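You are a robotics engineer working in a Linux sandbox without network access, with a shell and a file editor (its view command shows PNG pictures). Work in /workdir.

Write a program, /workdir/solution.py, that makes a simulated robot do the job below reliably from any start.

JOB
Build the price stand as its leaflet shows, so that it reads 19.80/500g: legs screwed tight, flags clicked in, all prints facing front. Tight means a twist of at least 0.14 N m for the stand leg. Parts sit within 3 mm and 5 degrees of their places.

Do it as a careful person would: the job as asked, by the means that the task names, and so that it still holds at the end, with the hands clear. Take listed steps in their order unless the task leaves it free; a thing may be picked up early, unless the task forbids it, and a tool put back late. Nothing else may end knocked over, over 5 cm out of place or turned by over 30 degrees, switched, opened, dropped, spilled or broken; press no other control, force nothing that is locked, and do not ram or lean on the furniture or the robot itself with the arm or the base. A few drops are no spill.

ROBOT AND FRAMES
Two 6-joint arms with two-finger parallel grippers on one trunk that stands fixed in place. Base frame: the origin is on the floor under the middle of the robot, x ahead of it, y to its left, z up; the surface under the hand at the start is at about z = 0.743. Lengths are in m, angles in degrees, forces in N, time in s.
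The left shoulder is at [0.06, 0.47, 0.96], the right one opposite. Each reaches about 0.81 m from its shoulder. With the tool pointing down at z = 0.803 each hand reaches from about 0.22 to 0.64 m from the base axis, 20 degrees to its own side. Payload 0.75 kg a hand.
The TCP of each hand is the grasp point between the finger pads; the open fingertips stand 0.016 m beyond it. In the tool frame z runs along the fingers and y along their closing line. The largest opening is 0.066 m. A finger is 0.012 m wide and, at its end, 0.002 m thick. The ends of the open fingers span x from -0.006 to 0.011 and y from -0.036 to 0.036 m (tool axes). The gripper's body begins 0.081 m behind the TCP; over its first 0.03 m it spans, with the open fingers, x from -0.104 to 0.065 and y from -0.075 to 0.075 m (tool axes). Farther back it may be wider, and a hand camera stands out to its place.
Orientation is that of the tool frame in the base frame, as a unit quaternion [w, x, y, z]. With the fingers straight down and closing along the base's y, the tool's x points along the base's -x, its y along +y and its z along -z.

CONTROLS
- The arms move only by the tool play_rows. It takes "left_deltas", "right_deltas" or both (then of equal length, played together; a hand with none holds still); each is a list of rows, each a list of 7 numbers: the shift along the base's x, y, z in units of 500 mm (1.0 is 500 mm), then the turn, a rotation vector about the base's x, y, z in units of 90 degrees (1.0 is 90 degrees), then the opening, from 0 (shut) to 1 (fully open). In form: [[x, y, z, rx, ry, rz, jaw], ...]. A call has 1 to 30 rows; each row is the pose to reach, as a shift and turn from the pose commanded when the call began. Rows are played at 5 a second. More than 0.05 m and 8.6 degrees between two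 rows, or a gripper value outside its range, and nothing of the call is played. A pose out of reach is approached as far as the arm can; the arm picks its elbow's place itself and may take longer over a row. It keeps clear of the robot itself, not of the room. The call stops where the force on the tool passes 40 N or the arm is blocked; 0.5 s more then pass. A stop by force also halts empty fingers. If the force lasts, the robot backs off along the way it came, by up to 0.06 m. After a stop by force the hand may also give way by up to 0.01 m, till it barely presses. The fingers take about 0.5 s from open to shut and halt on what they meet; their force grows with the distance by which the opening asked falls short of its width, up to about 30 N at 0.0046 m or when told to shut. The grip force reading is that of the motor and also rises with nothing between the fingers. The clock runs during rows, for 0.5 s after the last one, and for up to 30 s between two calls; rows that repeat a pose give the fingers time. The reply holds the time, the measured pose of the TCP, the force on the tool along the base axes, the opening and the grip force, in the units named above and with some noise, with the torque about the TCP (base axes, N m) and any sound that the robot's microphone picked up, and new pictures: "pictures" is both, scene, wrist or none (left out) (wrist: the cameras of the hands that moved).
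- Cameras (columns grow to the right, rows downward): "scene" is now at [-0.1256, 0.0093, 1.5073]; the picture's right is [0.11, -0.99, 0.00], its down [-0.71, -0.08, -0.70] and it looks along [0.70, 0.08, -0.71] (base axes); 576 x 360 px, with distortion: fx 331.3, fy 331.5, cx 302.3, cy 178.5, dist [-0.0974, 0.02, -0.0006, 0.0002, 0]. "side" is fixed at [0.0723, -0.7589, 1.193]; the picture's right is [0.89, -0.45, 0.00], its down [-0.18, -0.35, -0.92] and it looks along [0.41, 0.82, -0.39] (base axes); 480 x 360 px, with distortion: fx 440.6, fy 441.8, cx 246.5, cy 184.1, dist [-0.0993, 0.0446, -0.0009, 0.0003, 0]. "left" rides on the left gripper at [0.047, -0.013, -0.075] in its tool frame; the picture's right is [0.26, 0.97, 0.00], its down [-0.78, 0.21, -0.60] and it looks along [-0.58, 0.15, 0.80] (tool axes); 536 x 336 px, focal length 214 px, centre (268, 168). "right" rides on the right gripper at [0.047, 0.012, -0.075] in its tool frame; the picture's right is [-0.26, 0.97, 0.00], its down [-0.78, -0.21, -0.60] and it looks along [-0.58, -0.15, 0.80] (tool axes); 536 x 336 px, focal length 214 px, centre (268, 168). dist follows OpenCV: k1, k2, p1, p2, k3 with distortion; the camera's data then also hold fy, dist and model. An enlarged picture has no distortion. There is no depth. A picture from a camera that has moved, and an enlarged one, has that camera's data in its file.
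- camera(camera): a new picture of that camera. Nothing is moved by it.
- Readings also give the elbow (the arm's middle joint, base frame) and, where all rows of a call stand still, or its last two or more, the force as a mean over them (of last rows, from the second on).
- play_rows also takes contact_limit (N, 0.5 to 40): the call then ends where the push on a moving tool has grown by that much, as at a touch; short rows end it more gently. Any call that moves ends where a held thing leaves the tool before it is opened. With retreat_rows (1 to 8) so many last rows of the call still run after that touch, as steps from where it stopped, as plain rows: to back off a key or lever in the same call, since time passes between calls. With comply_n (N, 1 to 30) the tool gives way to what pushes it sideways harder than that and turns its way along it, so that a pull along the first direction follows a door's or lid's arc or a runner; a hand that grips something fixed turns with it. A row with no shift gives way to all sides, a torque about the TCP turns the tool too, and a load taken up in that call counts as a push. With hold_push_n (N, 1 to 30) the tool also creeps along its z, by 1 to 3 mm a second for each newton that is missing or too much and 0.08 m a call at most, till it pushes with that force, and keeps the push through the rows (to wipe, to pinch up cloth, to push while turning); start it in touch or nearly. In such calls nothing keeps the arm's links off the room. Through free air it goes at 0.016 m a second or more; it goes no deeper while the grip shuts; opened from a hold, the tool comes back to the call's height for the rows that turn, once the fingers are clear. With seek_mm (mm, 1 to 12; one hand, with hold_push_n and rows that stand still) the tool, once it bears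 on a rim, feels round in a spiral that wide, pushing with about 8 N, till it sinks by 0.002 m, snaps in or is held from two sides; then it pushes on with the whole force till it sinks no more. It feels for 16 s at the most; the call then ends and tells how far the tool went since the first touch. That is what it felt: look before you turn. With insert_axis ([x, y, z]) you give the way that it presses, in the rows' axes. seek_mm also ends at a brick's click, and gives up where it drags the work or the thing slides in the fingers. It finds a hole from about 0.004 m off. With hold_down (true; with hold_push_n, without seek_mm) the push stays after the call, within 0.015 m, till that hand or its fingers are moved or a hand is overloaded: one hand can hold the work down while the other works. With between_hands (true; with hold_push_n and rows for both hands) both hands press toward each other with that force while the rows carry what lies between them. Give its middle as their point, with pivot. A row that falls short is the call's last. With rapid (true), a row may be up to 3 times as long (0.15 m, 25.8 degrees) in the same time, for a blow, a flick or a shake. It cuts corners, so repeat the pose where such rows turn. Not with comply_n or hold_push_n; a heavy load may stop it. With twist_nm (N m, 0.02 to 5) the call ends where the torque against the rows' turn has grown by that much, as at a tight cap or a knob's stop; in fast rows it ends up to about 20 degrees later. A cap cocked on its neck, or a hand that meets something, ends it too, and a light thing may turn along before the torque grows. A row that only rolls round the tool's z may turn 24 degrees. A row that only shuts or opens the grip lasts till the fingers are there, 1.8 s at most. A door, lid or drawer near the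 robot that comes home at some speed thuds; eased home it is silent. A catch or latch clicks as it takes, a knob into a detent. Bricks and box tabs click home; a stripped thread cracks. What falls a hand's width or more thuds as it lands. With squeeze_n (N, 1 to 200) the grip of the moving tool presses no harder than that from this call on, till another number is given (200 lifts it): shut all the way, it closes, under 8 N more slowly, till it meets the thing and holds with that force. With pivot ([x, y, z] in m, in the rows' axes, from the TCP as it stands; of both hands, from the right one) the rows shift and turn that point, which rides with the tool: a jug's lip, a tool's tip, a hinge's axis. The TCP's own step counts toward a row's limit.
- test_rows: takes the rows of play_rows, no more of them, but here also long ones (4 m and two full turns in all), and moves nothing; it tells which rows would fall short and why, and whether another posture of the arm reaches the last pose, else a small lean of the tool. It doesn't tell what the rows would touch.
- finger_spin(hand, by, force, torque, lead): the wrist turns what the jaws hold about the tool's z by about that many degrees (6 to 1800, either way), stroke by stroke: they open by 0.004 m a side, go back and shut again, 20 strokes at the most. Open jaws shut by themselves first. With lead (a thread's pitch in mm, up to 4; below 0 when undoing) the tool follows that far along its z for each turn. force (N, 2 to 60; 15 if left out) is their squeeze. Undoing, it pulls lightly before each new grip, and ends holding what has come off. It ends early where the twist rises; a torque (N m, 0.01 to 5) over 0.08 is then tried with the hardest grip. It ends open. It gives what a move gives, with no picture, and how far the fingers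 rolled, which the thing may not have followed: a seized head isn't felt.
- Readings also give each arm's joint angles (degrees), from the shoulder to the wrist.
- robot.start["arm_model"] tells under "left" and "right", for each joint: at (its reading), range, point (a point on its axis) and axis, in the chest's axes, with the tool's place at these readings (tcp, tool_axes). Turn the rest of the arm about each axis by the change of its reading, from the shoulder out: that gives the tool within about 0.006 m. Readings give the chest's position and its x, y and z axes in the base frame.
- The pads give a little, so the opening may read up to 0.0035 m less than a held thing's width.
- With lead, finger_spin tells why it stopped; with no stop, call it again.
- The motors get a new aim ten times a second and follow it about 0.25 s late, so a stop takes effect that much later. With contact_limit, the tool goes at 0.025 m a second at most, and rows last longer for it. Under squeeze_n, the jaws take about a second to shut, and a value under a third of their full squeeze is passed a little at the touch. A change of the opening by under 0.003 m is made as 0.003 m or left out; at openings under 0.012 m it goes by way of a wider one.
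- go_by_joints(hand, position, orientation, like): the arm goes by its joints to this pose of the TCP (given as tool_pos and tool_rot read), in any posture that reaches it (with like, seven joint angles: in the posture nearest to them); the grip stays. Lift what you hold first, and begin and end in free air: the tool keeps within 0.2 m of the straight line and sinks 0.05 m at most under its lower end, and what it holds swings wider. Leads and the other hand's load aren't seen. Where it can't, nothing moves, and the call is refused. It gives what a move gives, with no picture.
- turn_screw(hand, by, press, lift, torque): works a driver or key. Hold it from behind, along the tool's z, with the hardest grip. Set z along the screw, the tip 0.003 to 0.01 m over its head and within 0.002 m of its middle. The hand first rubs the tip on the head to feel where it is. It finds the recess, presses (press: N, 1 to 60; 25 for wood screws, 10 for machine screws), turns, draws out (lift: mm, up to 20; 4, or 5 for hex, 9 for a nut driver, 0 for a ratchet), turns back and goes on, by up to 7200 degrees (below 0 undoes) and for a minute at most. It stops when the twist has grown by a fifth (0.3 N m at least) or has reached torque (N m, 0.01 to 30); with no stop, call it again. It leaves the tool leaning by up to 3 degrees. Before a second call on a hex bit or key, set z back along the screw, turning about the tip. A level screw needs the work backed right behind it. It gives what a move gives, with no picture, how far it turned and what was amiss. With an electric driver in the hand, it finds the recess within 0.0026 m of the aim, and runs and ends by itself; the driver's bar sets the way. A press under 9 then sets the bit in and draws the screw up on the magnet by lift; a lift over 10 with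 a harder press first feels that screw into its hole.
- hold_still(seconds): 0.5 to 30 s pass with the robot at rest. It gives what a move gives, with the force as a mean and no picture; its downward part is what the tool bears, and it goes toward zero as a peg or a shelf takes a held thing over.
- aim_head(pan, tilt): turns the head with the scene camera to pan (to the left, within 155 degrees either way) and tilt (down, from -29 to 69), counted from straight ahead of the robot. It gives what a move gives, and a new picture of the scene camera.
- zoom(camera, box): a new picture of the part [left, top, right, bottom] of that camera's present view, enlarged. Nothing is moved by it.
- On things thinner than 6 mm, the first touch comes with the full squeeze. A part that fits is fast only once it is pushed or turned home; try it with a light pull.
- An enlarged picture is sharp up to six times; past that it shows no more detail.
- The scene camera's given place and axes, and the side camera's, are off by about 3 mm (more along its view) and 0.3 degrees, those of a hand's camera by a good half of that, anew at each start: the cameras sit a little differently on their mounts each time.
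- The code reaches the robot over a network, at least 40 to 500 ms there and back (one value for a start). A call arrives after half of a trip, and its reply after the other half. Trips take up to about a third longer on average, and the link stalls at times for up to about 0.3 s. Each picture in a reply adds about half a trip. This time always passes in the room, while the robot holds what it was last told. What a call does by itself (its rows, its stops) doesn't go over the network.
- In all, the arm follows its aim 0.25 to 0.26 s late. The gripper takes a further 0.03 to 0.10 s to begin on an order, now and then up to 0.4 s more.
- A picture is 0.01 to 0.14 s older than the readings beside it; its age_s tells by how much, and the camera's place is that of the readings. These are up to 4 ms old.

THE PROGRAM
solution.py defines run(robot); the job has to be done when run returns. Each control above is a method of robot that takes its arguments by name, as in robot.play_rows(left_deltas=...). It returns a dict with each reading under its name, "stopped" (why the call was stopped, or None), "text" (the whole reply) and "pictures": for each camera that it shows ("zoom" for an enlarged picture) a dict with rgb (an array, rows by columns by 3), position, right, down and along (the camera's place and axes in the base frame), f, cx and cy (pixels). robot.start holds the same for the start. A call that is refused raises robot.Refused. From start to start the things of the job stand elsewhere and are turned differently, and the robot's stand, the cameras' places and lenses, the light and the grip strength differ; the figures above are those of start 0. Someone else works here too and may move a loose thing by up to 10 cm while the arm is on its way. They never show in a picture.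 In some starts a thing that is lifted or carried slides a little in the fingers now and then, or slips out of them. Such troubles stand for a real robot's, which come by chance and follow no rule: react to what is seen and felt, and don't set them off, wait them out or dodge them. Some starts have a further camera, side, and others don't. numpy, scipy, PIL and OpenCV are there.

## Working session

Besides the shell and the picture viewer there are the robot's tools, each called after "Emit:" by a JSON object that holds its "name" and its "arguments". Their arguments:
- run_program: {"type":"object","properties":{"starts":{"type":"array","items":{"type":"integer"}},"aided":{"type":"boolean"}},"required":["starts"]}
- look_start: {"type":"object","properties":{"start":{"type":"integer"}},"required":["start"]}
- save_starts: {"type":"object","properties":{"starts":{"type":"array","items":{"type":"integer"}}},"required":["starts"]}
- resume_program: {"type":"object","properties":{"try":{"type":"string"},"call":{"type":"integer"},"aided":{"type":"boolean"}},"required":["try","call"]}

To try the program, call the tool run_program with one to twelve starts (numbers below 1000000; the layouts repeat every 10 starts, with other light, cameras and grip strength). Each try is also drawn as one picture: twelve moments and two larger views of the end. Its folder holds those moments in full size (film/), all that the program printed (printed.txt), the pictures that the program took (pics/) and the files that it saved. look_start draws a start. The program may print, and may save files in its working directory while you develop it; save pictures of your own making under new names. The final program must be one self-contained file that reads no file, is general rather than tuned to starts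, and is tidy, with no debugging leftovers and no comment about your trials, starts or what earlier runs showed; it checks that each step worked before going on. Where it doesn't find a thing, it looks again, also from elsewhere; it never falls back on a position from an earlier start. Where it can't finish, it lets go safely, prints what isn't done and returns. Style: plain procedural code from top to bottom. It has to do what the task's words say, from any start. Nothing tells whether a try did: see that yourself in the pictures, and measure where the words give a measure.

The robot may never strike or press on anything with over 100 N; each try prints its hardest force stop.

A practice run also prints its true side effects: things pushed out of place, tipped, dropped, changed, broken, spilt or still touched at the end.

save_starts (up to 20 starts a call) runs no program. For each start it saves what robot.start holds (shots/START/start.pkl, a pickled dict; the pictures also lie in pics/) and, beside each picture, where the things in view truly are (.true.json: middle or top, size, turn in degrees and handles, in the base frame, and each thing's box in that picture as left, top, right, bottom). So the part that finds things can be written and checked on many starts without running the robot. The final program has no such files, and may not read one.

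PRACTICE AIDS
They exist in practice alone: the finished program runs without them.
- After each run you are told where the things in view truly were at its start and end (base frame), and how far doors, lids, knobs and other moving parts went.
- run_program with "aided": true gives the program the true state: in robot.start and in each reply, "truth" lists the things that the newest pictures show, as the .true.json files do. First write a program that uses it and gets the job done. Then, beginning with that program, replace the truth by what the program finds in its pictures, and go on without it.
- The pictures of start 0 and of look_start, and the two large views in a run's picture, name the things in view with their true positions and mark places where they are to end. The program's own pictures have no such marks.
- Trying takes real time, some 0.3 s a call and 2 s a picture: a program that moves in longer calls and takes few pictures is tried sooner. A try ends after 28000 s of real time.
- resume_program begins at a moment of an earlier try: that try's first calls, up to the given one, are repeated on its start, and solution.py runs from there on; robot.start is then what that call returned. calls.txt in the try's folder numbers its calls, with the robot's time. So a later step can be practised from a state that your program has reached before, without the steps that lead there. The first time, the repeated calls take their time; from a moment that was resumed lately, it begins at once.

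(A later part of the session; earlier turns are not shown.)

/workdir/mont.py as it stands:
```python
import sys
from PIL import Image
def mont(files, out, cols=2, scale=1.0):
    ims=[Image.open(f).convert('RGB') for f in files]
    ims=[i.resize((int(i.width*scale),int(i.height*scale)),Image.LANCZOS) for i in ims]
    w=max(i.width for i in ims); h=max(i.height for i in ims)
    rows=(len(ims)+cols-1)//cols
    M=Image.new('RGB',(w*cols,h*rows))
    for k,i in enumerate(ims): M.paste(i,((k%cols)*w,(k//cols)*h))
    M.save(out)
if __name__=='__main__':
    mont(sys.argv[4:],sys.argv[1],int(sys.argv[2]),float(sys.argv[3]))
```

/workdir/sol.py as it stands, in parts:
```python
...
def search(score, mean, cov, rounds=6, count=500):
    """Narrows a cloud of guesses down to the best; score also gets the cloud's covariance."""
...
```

```bash
cd /workdir && cat src/p7.py && cat dev.py tmp/full.py tmp/ed.py
```

```text
# ---------------------------------------------------------------------------- the job
# Each item has the part it goes on, its pose there, and how deep it sinks below the rim.

PLACES = {
    "left leg": ("foot", pose((0, STUD_Y, FOOT_TOP + 5.5)), 6.5),
    "right leg": ("foot", pose((0, -STUD_Y, FOOT_TOP + 5.5)), 6.5),
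    "rail": ("foot", up(FOOT_TOP + LEG_SHOULDER), LEG_TOP - LEG_SHOULDER),
    **{tile: ("rail", pose((POCKET_X, y, RAIL_TOP - POCKET_DEPTH + 28)), POCKET_DEPTH)
       for tile, (y, _) in POCKETS.items()},
    "card": ("rail", pose((SLOT_X, 0, RAIL_TOP - SLOT_DEPTH)), SLOT_DEPTH),
    "star": ("rail", pose((0, HOLE_Y, RAIL_TOP + 2)), PIN_LENGTH - 2),
    "round": ("rail", pose((0, -HOLE_Y, RAIL_TOP + 2)), PIN_LENGTH - 2),
}


def goal_of(item):
    """Where an item is to end, also while the rail is not yet on its legs."""
    parent, place, _ = PLACES[item]
    on_legs = parent == "foot" or parent_of("rail") == "foot"
    return (where(parent) if on_legs else goal_of("rail")) @ place


def part_for(item):
    """The name of the part that is to become an item of the stand; None if it is missing."""
    if not known("foot") or not known("rail"):
        return None
    if item in TILES:
        return tile_named(item)
    if not item.endswith("leg"):
        return item if known(item) else None
    legs = [name for name in parts if parts[name]["kind"] == "leg" and known(name)]
    stud = goal_of(item)[:3, 3]
    legs = [name for name in legs if parent_of(name) != "foot" or np.linalg.norm(middle(name) - stud) < 60]
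    return min(legs, key=lambda name: (not held(name), np.linalg.norm(middle(name) - stud)), default=None)


def is_seated(item):
    name = part_for(item)
    if name is None or held(name):
        return False
    error = inv(goal_of(item)) @ where(name)
    if item.endswith("leg"):
        return np.hypot(*error[:2, 3]) < 3 and error[2, 3] < 3.5 and error[2, 2] > np.cos(9 * DEG)
    loose = {"star": 2.5, "round": 2.5, "card": 1.25}.get(item, 1)
    return np.linalg.norm(error[:3, 3]) < 2.7 * loose and angle(error) < 4.5 * loose * DEG


def carry_out(name, step, item=None):
    """Takes a part, or puts the held part where the plan says."""
    if not held(name):
        return take(name, step, lambda: item is None or part_for(item) == name)
    if step["final"]:
        return put(name, *PLACES[item])
    return put(name, "board", step["target"], HOLDER_DEPTH.get(name, 0))


def set_aside(name, keep_free):
    """Sets a part down where it is out of the way and handy for later."""
    items = [item for item in PLACES if part_for(item) == name]
    goal = goal_of(items[0]) if items else where(name)
    for _ in range(6):
        step = known(name) and not state["search"] and plan(name, goal, keep_free=keep_free)
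        if not step:
            return False
        was_held = held(name)
        if carry_out(name, step) and was_held:
            return True
    return False


def room_round(T, kind, margin):
    corners = apply(T, SHAPES[kind]["corners"])
    return placed_boxes(np.eye(4), np.c_[corners.min(0) - margin, corners.max(0) + margin].reshape(1, 6))


def free_hands(but=None):
    """Sets down whatever the hands hold, except one part."""
    for hand in HANDS:
        name = arms[hand]["held"]
        if name and name != but and holds(name):
            set_aside(name, placed_boxes(np.eye(4), SURROUNDINGS))
            if held(name):
                put_back(name)


def clear_way(name, item):
    """Moves the loose part that keeps the hands from an item or from its place."""
    goal = goal_of(item)
    needed = [part_for(other) for other in PLACES if not is_seated(other)]
    others = sorted({other for other in needed if other and other != name}, key=lambda other: min(
        np.linalg.norm(apply(where(other), OUTLINES[parts[other]["kind"]][:, :3]) - point, axis=1).min()
        for point in (middle(name), goal[:3, 3])))
    for without in [[other] for other in others[:4]] + [others[1::-1], others[2::-1]]:
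        step = plan(name, goal, without)
        if step is None:
            continue
        other = without[-1]
        if other not in HOLDER_DEPTH:
            return set_aside(other, [box for T in (where(name), step["target"], goal)
                                     for box in room_round(T, parts[name]["kind"], 35)])
        keep_free = room_round(where(other), other, 20)
        arms[step["hand"]]["held"] = name
        lift = plan(other, where(other))
        arms[step["hand"]]["held"] = None
        return bool(lift) and carry_out(other, lift) and park(lift["hand"]) and set_aside(name, keep_free)
    return False


def clear_rail_room():
    """Moves the tiles that the hands could no longer reach once the rail is on."""
    rail = placed_boxes(goal_of("rail"), np.array([(-22, 22, -153, 153, -FOOT_TOP - LEG_SHOULDER, RAIL_TOP),
                                                   (-16, -3, -120, 120, RAIL_TOP, 76)], float))
    for tile in POCKETS:
        name = part_for(tile)
        if name:
            now, later = (first_grasps(name, obstacles([name, "rail"]) + more)[1].min() for more in ([], rail))
            if later > now + 2.5:
                set_aside(name, rail)


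def fit(item):
    """Brings an item to its place, step by step, looking again whenever something is amiss."""
    setbacks, knocks = 0, state["knocks"]
    for _ in range(30):
        if state["search"] or part_for(item) is None:
            survey()
        name = part_for(item)
        if is_seated(item) or setbacks > 2 or state["knocks"] > knocks + 4:
            break
        free_hands(but=name)
        if state["search"] or (held(name) and not holds(name)):
            continue
        step = name and plan(name, goal_of(item))
        if step:
            print(item, name, "held" if held(name) else "take", step["hand"], step["final"], step["cost"])
            carry_out(name, step, item)
        elif held(name):
            put_back(name)
            setbacks += 0.5
        else:
            setbacks += 0.5 if name and clear_way(name, item) else 1
    return is_seated(item)


def get_ready(robot):
    """Learns how the cameras sit, finds the board and then all the parts."""
    begin(robot)
    ahead = np.array([450.0, 0, 750])
    add_node("base", "board", pose(-ahead))
    state["lens"]["scene"], state["search"] = robot.start["pictures"]["scene"], False
    for hand in HANDS:
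        set_jaw(hand, FULL_OPENING)
        calibrate_mount(hand)
    for hand in HANDS:
        park(hand)
    if not any(find_board(ahead + shift) for shift in ((0, 0, 0), (0, 250, 0), (0, -250, 0), (150, 0, 0))):
        return False
    survey(least=2)
    return True


def fit_leg(item):
    return any(fit(item) and screw(part_for(item), PLACES[item][1][1, 3]) for _ in range(4))


def look_over_stand():
    """Looks at each part on the rail with the hands out of the way, and marks those that are gone."""
    for hand in HANDS:
        park(hand)
    all_in_place()
    for name in [name for name in parts if parent_of(name) == "rail"]:
        if look("scene", round_about(middle(name), shape_of(name)["radius"] + 12), 5, name).get(name, 1) < 0.5:
            lose(name)


def build():
    """Does the leaflet's steps in their order, and goes over them again till the stand is right.
    Returns what is not done."""
    items = list(PLACES)
    for k, item in enumerate(items[:2]):
        done = fit_leg(item)
        state["progress"](item, done)
        if not done:
            return items[k:]
    clear_rail_room()
    clicked = False
    for _ in range(5):
        for k, item in list(enumerate(items))[2:]:
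            if not is_seated(item):
                done = fit(item)
                state["progress"](item, done)
                if not done:
                    return items[k:]
                if item == "rail":
                    pin_down("rail", PLACES["rail"][1], SEATED)
        clicked = clicked or click_flags()
        state["progress"]("click", clicked)
        look_over_stand()
        if is_seated("card") and card_lean() > MOST_LEAN:
            straighten_card()
            look_over_stand()
            state["progress"]("straight", card_lean())
        checks = {item: is_seated(item) for item in items[2:]}
        checks["clicking the flags in"] = clicked
        checks["standing the card upright"] = known("card") and card_lean() <= MOST_LEAN
        left = [step for step, done in checks.items() if not done]
        if not left:
            break
    return left


def run(robot):
    left = ["everything, as the work board was not found"]
    try:
        if get_ready(robot):
            left = build()
    except robot.Refused as refusal:
        left = [f"the rest of the job, as the robot refused a move ({refusal})"]
    free_hands()
    for hand in HANDS:
        park(hand)
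    print("Not done: " + ", ".join(left) if left else "The price stand is built.")
"""dev helpers: truth, drawing"""
import re, sys, json, glob, pickle, time
sys.path.insert(0,'/workdir')
import numpy as np, cv2
import sol
from sol import *
np.set_printoptions(precision=2,suppress=True,linewidth=200)
NAMES={'tile rail':('rail','rail'),'yuan tile':('yuan','tile30'),'number one tile':('one','tile30'),'number nine tile':('nine','tile30'),'point tile':('point','tile16'),
 'number eight tile':('eight','tile30'),'number zero tile':('zero','tile30'),'weight tile':('weight','tile44'),'red name card':('card','card'),'orange star flag':('star','star'),
 'green round flag':('round','round'),'number five tile':('five','tile30'),'number three tile':('three','tile30'),'number seven tile':('seven','tile30'),'stand foot':('foot','foot')}
def truth_things(s):
    seen={}
    for f in glob.glob(f'/workdir/shots/{s%10}/pics/*.true.json')+glob.glob(f'/workdir/shots/{s%10+10}/pics/*.true.json'):
        for t in json.load(open(f))['things']:
            n=t['name']
            if n=='stand leg': n='leg L' if t['centre'][1]>[x for x in (-0.01,-0.01,0.04,-0.01,0.09,-0.11,-0.01,-0.04,0.09,0.09)][s%10] else 'leg R'
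            seen[n]=t
    return seen
def truth_board(s):
    c=truth_things(s)['red name card']['centre']; return np.array([c[0]*1000-140,c[1]*1000,751])
def truth_parts(s):
    """approximate poses in board frame (lying/leaning orientation only approximate)"""
    th=truth_things(s); o=truth_board(s); out={}
    for n,t in th.items():
        if n not in NAMES and not n.startswith('leg'): continue
        name,kind=NAMES.get(n,(n,'leg')); c=np.array(t['centre'])*1000-o
        R=turn(EZ,(t['yaw']+90)*DEG)
        if t['tilt']>5: R=R@turn(EY,t['tilt']*DEG)
        out[name]=(kind,pose(c)@R@pose(-SHAPES[kind]['centre']))
    for name,kind,T in (('foot','foot',pose((-25,0,0))),('seven','tile30',pose((116,225,29))),('three','tile30',pose((-58,225,29))),('five','tile30',pose((-116,-225,29)))):
        out.setdefault(name,(kind,T))
    return out
def save(im,f='/workdir/tmp/a.png'): cv2.imwrite(f,np.ascontiguousarray(im[...,::-1]))
def overlay(view,sc=2,names=None):
    im=cv2.resize((255*(view['rgb']/255.)**0.7).astype(np.uint8),None,fx=sc,fy=sc,interpolation=cv2.INTER_CUBIC)
    for n in names or parts:
        e=seen_edges(view,shape_of(n),where(n),solids([n]),most=900)
        if len(e)<3: continue
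        px,nr,_=edge_lines(view,e,np.zeros(3)); r,st=nearest_edges(view,px,nr,1.2)
        for p,a in zip(px,r):
            x,y=((p+0.5)*sc).astype(int); im[max(y-1,0):y+1,max(x-1,0):x+1]=(0,255,0) if abs(a)<1.2 else (255,0,255)
    return im
def grid(ims,cols):
    h=max(i.shape[0] for i in ims); w=max(i.shape[1] for i in ims); ims=[np.pad(i,((0,h-i.shape[0]),(0,w-i.shape[1]),(0,0))) for i in ims]
    while len(ims)%cols: ims.append(ims[0]*0)
    return np.vstack([np.hstack(ims[i:i+cols]) for i in range(0,len(ims),cols)])
def six(T): return np.r_[T[:3,3],rotvec(T[:3,:3])/DEG]
def sd(name,other='board',centre=None): return np.sqrt(np.diag(doubt(name,other,middle(name) if centre is None else centre)))/LOOSE
class Fake:
    def __init__(s,start): s.start=start
def setup_truth(s,start=None,robot=None,spread=1.0):
    start=start or pickle.load(open(f'/workdir/shots/{s}/start.pkl','rb')); begin(robot or Fake(start))
    nodes['base']['T']=pose(-truth_board(s)); loosen('base',np.array([3,3,2,.05*DEG,.05*DEG,.5*DEG]),np.eye(4))
    for n,(k,T) in truth_parts(s).items(): put_part(n,k,T,LOOSE*spread)
class Rec:
    """records all calls"""
    def __init__(s,robot): s.robot=robot; s.start=robot.start; s.Refused=robot.Refused; s.log=[]; s.n=0
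    def __getattr__(s,name):
        def call(**kw):
            s.n+=1
            r=getattr(s.robot,name)(**kw)
            for l in r.get('text','').split('\n'):
                if l and not re.match(r'(left_|right_|clock|chest|head pan|(left|right) joints allow)',l) and name not in('zoom','camera','aim_head'): log('   TEXT',s.n,l[:200])
            return r
        return call
    def dump(s): pickle.dump((s.start,s.log),open('log.pkl','wb'))
VIEWS=[]
def hook_views(out='ov'):
    import os; os.makedirs(out,exist_ok=True); orig=sol.track_all
    def track_all(view,last=None):
        f=orig(view,last); n=state['robot'].n
        names=[k for k in parts if known(k) and k in f and k!='board']
        cv2.imwrite('%s/%04d_%s.jpg'%(out,n,view['camera'].split()[0]),overlay(view,1.5,names or ['board'])[...,::-1],[cv2.IMWRITE_JPEG_QUALITY,88])
        log('  look',n,view['camera'].split()[0],' '.join('%s%s %.2f'%('*'*(k==last),k.replace(' ','_'),x) for k,x in f.items()))
        return f
    sol.track_all=track_all
def log(*a):
    with open('log.txt','a') as f: print(*a,file=f)
def fmt(x):
    if isinstance(x,np.ndarray) and x.shape==(4,4): return str(six(x).round(1))
    if isinstance(x,dict): return '{%s}'%' '.join('%s=%s'%(k,fmt(v)) for k,v in x.items() if k in('hand','tool','width','cost','final','target','kind','rest','mark'))
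    if isinstance(x,(list,tuple)): return '[%s]'%' '.join(map(fmt,x[:4]))
    if isinstance(x,np.ndarray): return str(x.round(2)) if x.size<8 else '..'
    return '%.2f'%x if isinstance(x,float) else str(x)
DEPTH=[0]
def trace(*names):
    for fn in names:
        def wrap(*a,_f=getattr(sol,fn),_n=fn,**k):
            t=time.process_time(); log('#'*(DEPTH[0]+1),state['robot'].n,'t=%.0f'%state['reply']['clock'],_n,*[fmt(x) for x in a if not(isinstance(x,dict) and 'rgb' in x)]); DEPTH[0]+=1
            try: r=_f(*a,**k)
            finally: DEPTH[0]-=1
            if _n not in('lose','adopt'): log('#'*(DEPTH[0]+1),state['robot'].n,_n,'->',fmt(r),'cpu %.0f'%(time.process_time()-t))
            return r
        setattr(sol,fn,wrap)
def hook_moves():
    sol.print=lambda *a: log('>>',state['robot'].n,*map(fmt,a))
    orig=sol.follow
    def follow(hand,postures,*a,**k):
        r=orig(hand,postures,*a,**k); T=links(hand,postures[-1])[6]; A=links(hand,arms[hand]['q'])[6]; n=arms[hand]['held']; r0=r; r='' if r else 'STOPPED'
        log('  move',state['robot'].n,hand,len(postures),'miss',between(T,A,T[:3,3])[:3].round(1),'open %.1f'%arms[hand]['opening'],(fmt(where(n))+' inhand '+fmt(nodes[n]['T'])) if n in parts else '','trim',arms[hand]['trim'][:3].round(1),r)
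        return r0
    sol.follow=follow
def dump_parts():
    for n in parts:
        if n!='board': log('   part',n,nodes[n]['parent'],fmt(nodes[n]['T']),'LOST'*parts[n]['lost'],list(TILES)[ROWS[parts[n]['kind']][parts[n]['prints'][ROWS[parts[n]['kind']]].max(1).argmax()]] if n.startswith('tile') else '')
def progress(item,done):
    log('PROGRESS',item,done,state['reply']['clock']); dump_parts(); checkpoint(item)
def hooks():
    hook_views(); hook_moves(); trace('survey','lose','adopt','plan','grip','put','let_go','wind','put_back','straighten_card','click_flags','set_aside','clear_way','fit')
    orig=sol.travel
    def travel(*a,**k):
        r=orig(*a,**k)
        if not r: log('  TRAVEL FAILED',*map(fmt,a))
        return r
    sol.travel=travel
def checkpoint(tag):
    st={k:v for k,v in state.items() if k not in('robot','progress')}; n=state['robot'].n
    pickle.dump((st,nodes,parts,arms,n),open('ck_%s.pkl'%tag.replace(' ',''),'wb')); log('CHECKPOINT',tag,n)
def restore(robot,f):
    st,no,pa,ar,n=pickle.load(open('/workdir/runs/'+f,'rb')); rec=Rec(robot); rec.n=n
    for a,b in ((state,st),(nodes,no),(parts,pa),(arms,ar)): a.clear(); a.update(b)
    state['robot']=rec; state['progress']=progress; return rec
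def start_no():
    import os; return int(os.getcwd().split('start')[-1].split('_')[0])
import sys; sys.path.insert(0,'/workdir')
from dev import *
import traceback
def run(robot):
    hooks(); rec=Rec(robot); orig=sol.begin
    def begin(r): orig(r); state['progress']=progress
    sol.begin=begin
    ready=sol.get_ready
    def get_ready(r):
        ok=ready(r); progress('ready',ok); return ok
    sol.get_ready=get_ready
    try: sol.run(rec)
    except Exception: log(traceback.format_exc()); print(traceback.format_exc()[-600:]); checkpoint('crash')
    dump_parts()
def rep(f,a,b,n=1):
    p='/workdir/src/%s.py'%f; s=open(p).read()
    assert s.count(a)>=1,('missing',f,a[:60])
    assert n==0 or s.count(a)==n,('count',f,s.count(a),a[:60])
    open(p,'w').write(s.replace(a,b))
def func(f,name,new):
    import re
    p='/workdir/src/%s.py'%f; s=open(p).read()
    m=re.search(r'^def %s\(.*?(?=^\S|\Z)'%name,s[:],re.S|re.M) 
    i=s.index('def %s('%name); j=i+1
    m=re.search(r'\n\n\n(?=\S)',s[i:]); j=i+m.start() if m else len(s.rstrip('\n'))
    if not new.strip(): open(p,'w').write(s[:i]+s[j+3:]); return
    open(p,'w').write(s[:i]+new.strip('\n')+s[j:])
```

```bash
cd /workdir && cat tmp/d7.py tmp/logic.py emu.py && ls runs/024_start111 runs/024_start111/pics | head -40 && ls runs/024_start111/pics | wc -l && nproc && free -g
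```

```text
from emu import *
import os; os.makedirs('/workdir/tmp/w',exist_ok=True); os.chdir('/workdir/tmp/w')
hook_views()
for s in [int(a) for a in sys.argv[1:]]:
    open('log.txt','w'); t0=time.time(); e=Emu(s); begin(e); state['lens']['scene']=e.start['pictures']['scene']; state['search']=False
    add_node('base','board',np.eye(4))
    for h in HANDS: print('mount',bool(calibrate_mount(h)))
    e.goto(0); print(find_board(np.array([450.,0,750])))
    for x in ():
        for y in (-140,140): look('scene',round_about(np.array([x,y,0]),130))
    for k in range(len(e.D['shots'])):
        cam=e.goto(k); v=snap(cam,box_round(cam,WORK_AREA)); print(cam,{k:round(x,2) for k,x in sol.track_all(v).items()})
        for kinds in SEARCH_ORDER: find_in(v,kinds,np.array([(0,0,0),(0,200,0),(0,-200,0),(190,0,0)][k],float))
        print('missing',[k for k in COUNTS if missing(k)])
    tp=truth_parts(s); print(s,[(t,int(np.linalg.norm(middle(n)-tp[t][1][:3,3])),int(angle(inv(tp[t][1])@where(n))/DEG)) for t in TILES for n in [tile_named(t)] if n],'%.0fs'%(time.time()-t0))
    print(six(inv(where('base')))[:3]-truth_board(s),[nodes[h+' joints']['T']/DEG for h in HANDS])
    pickle.dump((dict(cov=state['cov'],lens=state['lens']),nodes,parts,arms),open('/workdir/data/found%d.pkl'%s,'wb'))
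"""kinematic dry run: perfect robot, no vision"""
from dev import *
import os, traceback
os.makedirs('/workdir/tmp/w',exist_ok=True)
class Bot:
    n=0; Refused=ValueError
    def hold_still(s,**k): return {}
def setup(s):
    st,no,pa,ar=pickle.load(open('/workdir/data/found%d.pkl'%s,'rb'))
    for a,b in ((state,st),(nodes,no),(parts,pa),(arms,ar)): a.clear(); a.update(b)
    state.update(robot=Bot(),snaps=0,knocks=0,search=False,reply=dict(clock=0),progress=lambda i,d:(log('PROGRESS',i,d),OUT.append('%s%s'%(i.replace(' ','')[:5],'' if d or i=='straight' else '!!'))))
    for h in HANDS:
        T=pose((270,430*SIDE[h],1090))@turn(EY,180*DEG); sol.note_joints(h,joints_for(h,T)); arms[h].update(held=None,opening=66,jaw=66,command=None,aim=None,trim=np.zeros(6)); nodes[h]['T']=np.eye(4)
OUT=[]; EXPECT=[0]; PLACE={}
def send(commands,**o):
    state['robot'].n+=1; state['reply']['clock']+=1+0.2*len(list(commands.values())[0])
    for h,c in commands.items():
        q=joints_for(h,c[-1]); assert joint_room(q)>-5*DEG,q/DEG
        sol.note_joints(h,q)
        if not arms[h]['held'] or arms[h]['jaw']>0: arms[h]['opening']=arms[h]['jaw']
    if 'twist_nm' in o:
        for n in parts:
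            if parent_of(n)=='foot' and n.startswith('leg') and np.linalg.norm(middle(n)-where(list(commands)[0])[:3,3])<60: nodes[n]['T'][2,3]=12.5
        return 'torque'
    if len(commands)==2: state['snaps']+=1
def set_jaw(h,o,**k):
    arms[h]['jaw']=float(np.clip(o,0,66)); arms[h]['opening']=arms[h]['jaw'] or EXPECT[0]-1
sol.send=send; sol.set_jaw=set_jaw; sol.command_for=lambda h,q,*a,**k: links(h,q)[6]
sol.look=lambda *a,**k:{}; sol.all_in_place=lambda: True; sol.tighten=lambda h,a:0.2 if EXPECT[0]==18 else 0.3
def survey(*a,**k):
    for h in HANDS: sol.park(h)
    state['search']=False
sol.survey=survey
_grip,_screw,_put,_let=sol.grip,sol.wind,sol.put,sol.let_go
def grip(n,step,*a): EXPECT[0]=step['width']; OUT.append(step['hand'][0]); return _grip(n,step,*a)
def screw(*a): EXPECT[0]=a[2]['width']; r=_screw(*a); OUT.append('w%.1f'%r); return r
def put(n,parent,place,depth): PLACE[n]=place; return _put(n,parent,place,depth)
def let_go(n,parent):
    _let(n,parent)
    if n in PLACE: nodes[n]['T']=PLACE.pop(n).copy()
    elif n in('star','round'): nodes[n]['T']=PLACES[n][1]@up(-1.6)
sol.grip,sol.wind,sol.put,sol.let_go=grip,screw,put,let_go
_click,_str=sol.click_flags,sol.straighten_card
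def click():
    r=_click(); nodes['card']['T']=PLACES['card'][1]@turn(EY,3.3*DEG); return r
def straighten():
    n=state['robot'].n; _str()
    if state['robot'].n>n+3: nodes['card']['T']=PLACES['card'][1].copy()
sol.click_flags,sol.straighten_card=click,straighten
hook_moves(); trace('lose','plan','grip','put','screw','click_flags','set_aside','clear_way','fit')
_tr=sol.travel
def travel(*a):
    r=_tr(*a)
    if not r: log('  TRAVEL FAILED',*map(fmt,a)); OUT.append('T?')
    return r
sol.travel=travel
if __name__=='__main__':
    for s in [int(a) for a in sys.argv[1:]] or range(30,40):
        os.makedirs('/workdir/tmp/w/%d'%s,exist_ok=True); os.chdir('/workdir/tmp/w/%d'%s); open('log.txt','w'); setup(s); OUT.clear(); t=time.time()
        try: OUT.append(str(sol.build()))
        except Exception: print(traceback.format_exc()[-700:])
        print(s,' '.join(OUT),'%.0fs'%(time.time()-t),flush=True)
from dev import *
def dec(p):
    if p['rgb'].ndim!=3: p['rgb']=cv2.imdecode(p['rgb'],1)
    return p
class Emu:
    """replays the recorded survey pictures"""
    def __init__(s,n):
        s.D=pickle.load(open('/workdir/data/s%d.pkl'%n,'rb')); s.start=s.D['start']; s.n=0; s.cur={h:s.D['mount'][h] for h in HANDS}; s.Refused=ValueError
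    def goto(s,k):
        cam,reply,pics=s.D['shots'][k]; s.cur[cam.split()[0]]=pics; note(reply); return cam
    def aim_head(s,**kw): s.cur['scene']=s.D['shots'][0][2]; return s.D['aim']
    def zoom(s,camera,box):
        s.n+=1; pics=[dec(p) for p in s.cur[camera]]; lens=state['lens'][camera if camera=='scene' else camera+' camera']
        h,w=lens['rgb'].shape[:2]; z=min(w/(box[2]-box[0]),h/(box[3]-box[1])); f=lens['f']*z
        c=(np.array([box[0]+box[2],box[1]+box[3]])/2-(lens['cx'],lens['cy']))/lens['f']; u=c.copy(); k1,k2=lens.get('dist',(0,0))[:2]
        for _ in range(5): r2=u@u; u=c/(1+k1*r2+k2*r2*r2)
        cx,cy=w/2-f*u[0],h/2-f*u[1]; out=np.zeros((h,w,3),np.uint8)
        for p in pics:
            k=f/p['f']; src=p['rgb'] if k>0.7 else cv2.GaussianBlur(p['rgb'],(0,0),0.45/k)
            M=np.array([[k,0,cx-0.5-k*(p['cx']-0.5)],[0,k,cy-0.5-k*(p['cy']-0.5)]])
            im=cv2.warpAffine(src,M,(w,h),flags=cv2.INTER_CUBIC,borderMode=cv2.BORDER_REPLICATE); m=cv2.warpAffine(np.ones(src.shape[:2],np.uint8),M,(w,h),flags=0)>0
            out[m]=im[m]
        return dict(pictures=dict(zoom=dict(rgb=out,f=f,cx=cx,cy=cy)))
runs/024_start111:
calls.txt
ck_card.pkl
ck_click.pkl
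ck_eight.pkl
ck_leftleg.pkl
ck_nine.pkl
ck_one.pkl
ck_point.pkl
ck_rail.pkl
ck_ready.pkl
ck_rightleg.pkl
ck_round.pkl
ck_star.pkl
ck_straight.pkl
ck_weight.pkl
ck_yuan.pkl
ck_zero.pkl
film
film.png
log.txt
ov
pics
printed.txt
solution.py

runs/024_start111/pics:
000_left.json
000_left.png
000_right.json
000_right.png
000_scene.json
000_scene.png
000_side.json
000_side.png
003_zoom.json
003_zoom.png
006_zoom.json
006_zoom.png
010_scene.json
1046
2
               total        used        free      shared  buff/cache   available
Mem:               3           0           3           0           0           3
Swap:              0           0           0
```

View /workdir/start0/pics/000_scene.png

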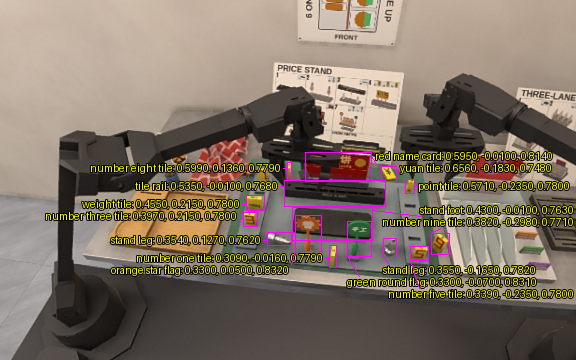

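```bash
cd /workdir && head -c 1500 runs/024_start111/calls.txt; echo; tail -n 3 runs/024_start111/calls.txt | cut -c1-600; cat runs/024_start111/pics/006_zoom.json; grep -n PROGRESS runs/024_start111/log.txt; ls runs/024_start111/ov | tail -30; du -sh runs; df -h /workdir | tail -1
```

```text
1 0.8 s go_by_joints
2 1.9 s play_rows
3 2.0 s zoom
4 2.9 s go_by_joints
5 4.1 s play_rows
6 4.1 s zoom
7 7.4 s play_rows
8 10.2 s play_rows
9 11.3 s aim_head
10 11.4 s zoom
11 12.1 s zoom
12 12.3 s zoom
13 12.4 s zoom
14 12.5 s zoom
15 12.6 s zoom
16 12.7 s zoom
17 12.8 s zoom
18 13.5 s zoom
19 14.6 s zoom
20 15.1 s zoom
21 15.6 s zoom
22 16.6 s zoom
23 27.3 s zoom
24 28.4 s zoom
25 29.2 s zoom
26 29.9 s zoom
27 30.7 s zoom
28 31.8 s zoom
29 32.3 s zoom
30 32.9 s zoom
31 33.6 s zoom
32 34.3 s zoom
33 45.6 s zoom
34 46.2 s zoom
35 46.9 s zoom
36 47.5 s zoom
37 48.0 s zoom
38 48.5 s zoom
39 49.2 s zoom
40 49.7 s zoom
41 50.2 s zoom
42 53.9 s play_rows
43 54.0 s zoom
44 60.1 s zoom
45 60.6 s zoom
46 61.1 s zoom
47 61.7 s zoom
48 62.0 s zoom
49 62.5 s zoom
50 63.2 s zoom
51 63.7 s zoom
52 67.4 s play_rows
53 70.6 s play_rows
54 70.7 s zoom
55 73.6 s zoom
56 74.2 s zoom
57 78.2 s play_rows
58 83.2 s play_rows
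59 84.7 s play_rows
60 84.8 s zoom
61 85.0 s zoom
62 85.4 s zoom
63 85.8 s zoom
64 88.3 s play_rows
65 88.4 s zoom
66 88.7 s zoom
67 90.8 s play_rows
68 90.9 s zoom
69 91.1 s zoom
70 92.6 s play_rows
71 95.2 s play_rows
72 95.2 s zoom
73 95.7 s zoom
74 98.9 s play_rows
75 99.0 s zoom
76 99.1 s zoom
77 99.5 s zoom
78 99.9 s zoom
79 102.3 s play_rows
80 102.4 s zoom
81 102.7 s zoom
82 104.6 s play_rows
83 104.7 s zoom
84 105.0 s zoom
85 105.8 s play_rows
86 107.0 s play_rows
87 109.6 s play_rows
88 109.7 s zoom
89 109.9 s zoom
90 115.6 s play_rows
91 118.7 s play_rows
92 118.8
934 1251.4 s zoom
935 1251.7 s zoom
936 1252.0 s zoom
{"position": [0.2623, -0.1578, 1.1298], "right": [0.2524, 0.9675, -0.0125], "down": [0.781, -0.196, 0.5929], "along": [0.5712, -0.1594, -0.8051], "f": 308.2, "cx": 254.3, "cy": 150.0, "age_s": 0.032}28:PROGRESS ready True 70.6
176:PROGRESS left leg True 303.1
315:PROGRESS right leg True 540.4
379:PROGRESS rail True 576.0
477:PROGRESS yuan True 664.1
657:PROGRESS one True 834.3
721:PROGRESS nine True 879.0
780:PROGRESS point True 915.1
842:PROGRESS eight True 954.8
901:PROGRESS zero True 990.4
967:PROGRESS weight True 1040.1
1034:PROGRESS card True 1081.8
1095:PROGRESS star True 1120.5
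1163:PROGRESS round True 1163.7
1230:PROGRESS click True 1214.5
1282:PROGRESS straight 0.9243068710318685 1249.3
1339:PROGRESS nine False 1249.3
0878_scene.jpg
0879_right.jpg
0892_scene.jpg
0893_left.jpg
0897_scene.jpg
0898_right.jpg
0902_scene.jpg
0903_scene.jpg
0904_scene.jpg
0905_scene.jpg
0906_scene.jpg
0907_scene.jpg
0908_scene.jpg
0909_scene.jpg
0910_scene.jpg
0911_scene.jpg
0913_scene.jpg
0914_right.jpg
0916_scene.jpg
0917_right.jpg
0927_scene.jpg
0928_scene.jpg
0929_scene.jpg
0930_scene.jpg
0931_scene.jpg
0932_scene.jpg
0933_scene.jpg
0934_scene.jpg
0935_scene.jpg
0936_scene.jpg
3.2G	runs
/dev/vda        252G  4.9G   77G   6% /
```

```bash
cd /workdir && python3 mont.py tmp/a.png 2 1.3 runs/024_start111/pics/929_zoom.png runs/024_start111/pics/931_zoom.png runs/024_start111/pics/934_zoom.png runs/024_start111/pics/935_zoom.png; grep -A25 "PROGRESS straight" runs/024_start111/log.txt
```

```text
PROGRESS straight 0.9243068710318685 1249.3
   part card rail [13.5  0.  18.4 -0.  -3.1  0. ]  
   part star rail [ -0.2 136.3  34.3   0.    1.5  -0.1]  
   part round rail [   0.6 -136.4   33.8   -0.     1.5   -0.1]  
   part rail foot [ 1.4  0.  61.1 -0.1 -0.4  0.1]  
   part foot board [-24.3  -0.3   1.1   0.1  -0.9  -0.1]  
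   part tile16 rail [-8.4  7.5 48.3  0.   0.7 -0.3]  point
   part tile30 0 rail [ -9.  101.8  48.5   0.3   0.8   0.5]  yuan
   part tile30 1 rail [-8.4 34.  44.5 -0.1  9.1  0.1]  nine
   part tile30 2 board [-57.9 225.4  29.2   0.2  -0.3   1. ]  three
   part tile44 rail [ -8.1 -95.5  48.   -0.3   0.4  -0.4]  weight
   part tile30 3 rail [ -9.  -53.7  45.2   0.7   8.3   0.2]  zero
   part tile30 4 board [-115.9 -225.4   28.8   -0.2   -0.6    0.1]  five
   part tile30 5 board [119.3 225.9  32.    3.4 -12.9   6.3]  seven
   part tile30 6 rail [-8.8 67.6 48.4  0.2  1.2  0.3]  one
   part tile30 7 rail [ -5.5 -20.1  47.6  -0.2  -5.7  -0.2]  eight
   part leg 0 foot [  -0.1   80.1   11.8   -0.3    0.1 -120.8]  
   part leg 1 foot [ -0.1 -80.1  11.7   0.3   0.  106.8]  
CHECKPOINT straight 936
# 936 t=1249 fit nine
## 936 t=1249 plan tile30 1 [-34.   33.6 109.8  -0.   -1.3  -0. ]
## 936 plan -> None cpu 0
## 936 t=1249 clear_way tile30 1 nine
### 936 t=1249 plan tile30 1 [-34.   33.6 109.8  -0.   -1.3  -0. ] [tile30 7]
### 936 plan -> None cpu 0
### 936 t=1249 plan tile30 1 [-34.   33.6 109.8  -0.   -1.3  -0. ] [tile30 3]Traceback (most recent call last):
  File "/workdir/mont.py", line 12, in <module>
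    mont(sys.argv[4:],sys.argv[1],int(sys.argv[2]),float(sys.argv[3]))
    ~~~~^^^^^^^^^^^^^^^^^^^^^^^^^^^^^^^^^^^^^^^^^^^^^^^^^^^^^^^^^^^^^^
  File "/workdir/mont.py", line 4, in mont
    ims=[Image.open(f).convert('RGB') for f in files]
         ~~~~~~~~~~^^^
    fp = builtins.open(filename, "rb")
FileNotFoundError: [Errno 2] No such file or directory: 'runs/024_start111/pics/929_zoom.png'
```

View /workdir/tmp/a.png

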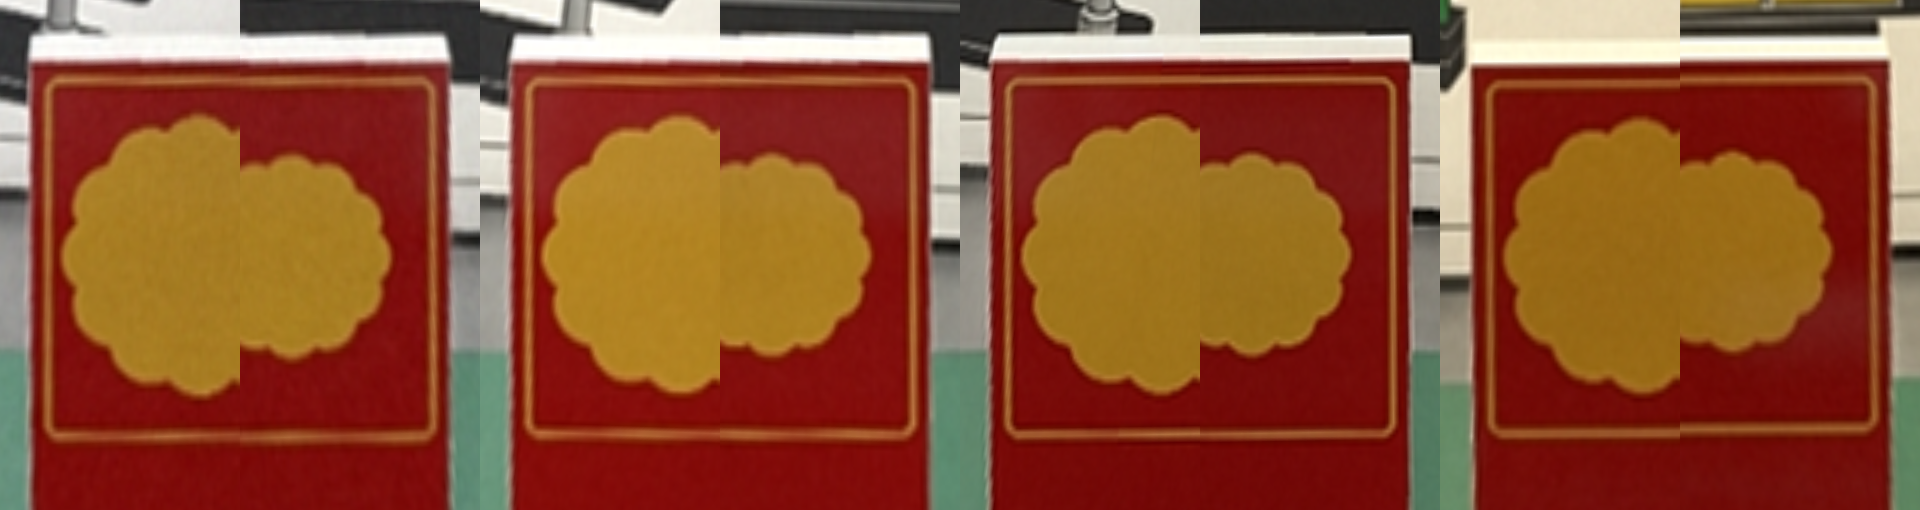

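```bash
cd /workdir && ls runs/024_start111/pics/*.png | tail -12 && python3 mont.py tmp/a.png 2 1.3 $(ls runs/024_start111/pics/*.png | tail -10 | sed -n '1p;3p;6p;8p')
```

```text
runs/024_start111/pics/973_zoom.png
runs/024_start111/pics/982_zoom.png
runs/024_start111/pics/983_zoom.png
runs/024_start111/pics/984_zoom.png
runs/024_start111/pics/985_zoom.png
runs/024_start111/pics/986_zoom.png
runs/024_start111/pics/987_zoom.png
runs/024_start111/pics/988_zoom.png
runs/024_start111/pics/989_zoom.png
runs/024_start111/pics/990_zoom.png
runs/024_start111/pics/991_zoom.png
runs/024_start111/pics/992_zoom.png
```

View /workdir/tmp/a.png

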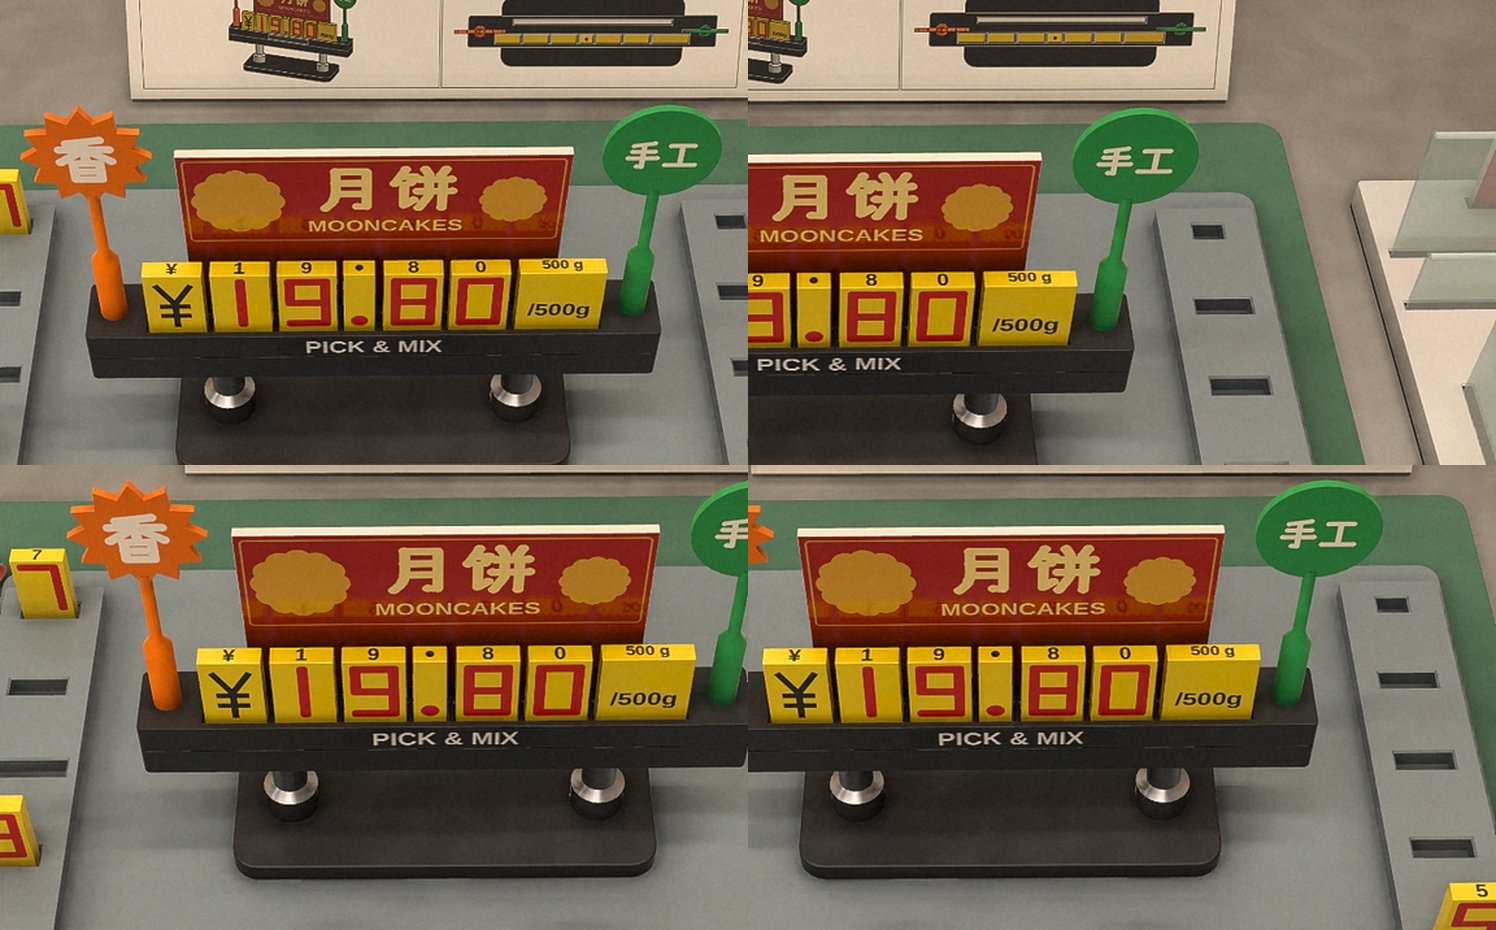

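```bash
cd /workdir && cat tmp/q4.py; python3 tmp/q4.py runs/024 | cut -c1-170 | head -90
```

```text
import re,sys,glob
for d in sorted(glob.glob(sys.argv[1]+'*')):
    L=open(d+'/log.txt').read().split('\n'); out=[]; cur=None
    for l in L:
        m=re.match(r'#+ (\d+) t=\d+ put (\S+( \d)?) (rail|foot|board)',l)
        if m: cur=dict(n=m.group(2).replace('tile','t').replace(' ','_'),p=m.group(4),moves=0,ring=0,call=m.group(1))
        elif cur and l.startswith('  move'):
            cur['moves']+=1; cur['ring']+=l.split()[3]=='18' and cur['moves']>3
        elif cur and re.match(r'#+ \d+ put ->',l):
            if cur['p']!='board': out.append('%s:%d%s%s'%(cur['n'],cur['moves'],'r'*cur['ring'],'' if 'True' in l else '!@'+cur['call']))
            else: out.append('.' if 'True' in l else '.!@'+cur['call'])
            cur=None
    g=sum('grip -> False' in l for l in L)
    print(d[-3:],' '.join(out),'| failed grips',g)
110 . leg_1:5 leg_0:6 rail:7 . . . t30_5:7 t30_3:6r t30_4:5 t16:6r . t30_0:7 . . t30_7:7 t44:7 card:7r star:5 round:7 . | failed grips 1
111 . leg_0:7 . leg_1:5 rail:7 . t30_0:6 . . . t30_6:6 t30_1:7r t16:6r t30_7:5 t30_3:5 t44:8r card:7 star:6 round:7 | failed grips 0
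113 leg_1:6 leg_0:7 rail:5 . . t30_7:5 t30_3:6 t30_0:8r t30_0:5 t16:7r . . t30_5:5 . . . t30_6:7 t44:8r card:6r | failed grips 0
114 leg_1:6 . . leg_0:5 . rail:5 t30_2:5 t30_0:7 . . . t30_7:5 . t16:5 t30_6:6r t30_3:7 t44:5 card:6 star:5 round:5 . | failed grips 2
115 . . leg_1:5 leg_0:7 . rail:5 t30_3:5 . t30_4:7 . . t30_5:6 t16:5 t30_7:5 t30_0:6 . t44:7 card:5 star:7 round:6 | failed grips 0
116 leg_1:5 leg_0:5 rail:6 . t30_1:8r t30_3:5 t30_0:1!@425 t30_0:5 t16:7 t30_5:7 . . . .!@656 . . t30_7:7 t44:5 card:6r star:6r round:5 | failed grips 0
118 . leg_0:5 leg_1:7 . | failed grips 0
```

```bash
cd /workdir && cat > tmp/q5.py <<'E'
import re,sys,glob
import numpy as np
# estimated z of the held part along each put on the rail
for d in sorted(glob.glob(sys.argv[1]+'*')):
    L=open(d+'/log.txt').read().split('\n'); cur=None; out=[]
    for l in L:
        m=re.match(r'#+ (\d+) t=\d+ put (\S+( \d)?) (rail|foot) \[(.*?)\] (\S+)',l)
        if m: cur=dict(n=m.group(2).replace('tile','t').replace(' ','_'),z=[],z0=float(m.group(5).split()[2])+(62 if m.group(4)=='rail' else 0))
        elif cur and l.startswith('  move') and 'inhand' in l:
            cur['z'].append(float(re.search(r'open \S+ \[(.*?)\]',l).group(1).split()[2])-cur['z0'])
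        elif cur and re.match(r'#+ \d+ put ->',l):
            out.append(cur['n']+':'+','.join('%.0f'%z for z in cur['z'][-3:])); cur=None
    print(d[-3:],' '.join(out))
E
python3 tmp/q5.py runs/024
```

```text
110 leg_1:10,-0,-0 leg_0:11,0,0 rail:17,10,8 t30_5:22,6,1 t30_3:15,8,1 t30_4:16,6,2 t16:11,9,1 t30_0:21,9,1 t30_7:18,4,1 t44:19,10,2 card:11,9,-0 star:10,5,0 round:12,4,-0
111 leg_0:10,0,0 leg_1:10,-0,-0 rail:17,9,1 t30_0:18,7,1 t30_6:15,7,0 t30_1:13,8,0 t16:14,8,-0 t30_7:17,8,0 t30_3:18,8,1 t44:13,5,1 card:18,8,-0 star:15,6,1 round:14,3,0
113 leg_1:10,-0,-0 leg_0:10,0,0 rail:15,8,0 t30_7:18,5,0 t30_3:17,6,1 t30_0:14,10,0 t30_0:18,8,0 t16:12,11,0 t30_5:10,1,1 t30_6:17,8,1 t44:14,9,2 card:12,11,11
114 leg_1:10,1,1 leg_0:10,0,0 rail:18,8,1 t30_2:17,6,-0 t30_0:18,9,0 t30_7:18,8,0 t16:18,6,-0 t30_6:13,5,1 t30_3:16,10,2 t44:19,5,1 card:18,8,0 star:15,4,0 round:15,4,0
115 leg_1:10,0,0 leg_0:10,-0,-0 rail:16,7,0 t30_3:15,6,-1 t30_4:19,7,1 t30_5:16,6,-0 t16:18,7,0 t30_7:17,8,0 t30_0:17,8,1 t44:20,8,0 card:19,9,-0 star:13,5,1 round:14,3,0
116 leg_1:10,0,0 leg_0:12,-0,-0 rail:15,8,0 t30_1:15,8,1 t30_3:18,8,0 t30_0:34 t30_0:16,9,1 t16:19,8,0 t30_5:18,9,0 t30_7:17,10,2 t44:18,8,1 card:12,9,-2 star:9,7,1 round:14,3,-0
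118 leg_0:10,-0,-0 leg_1:10,0,0
```

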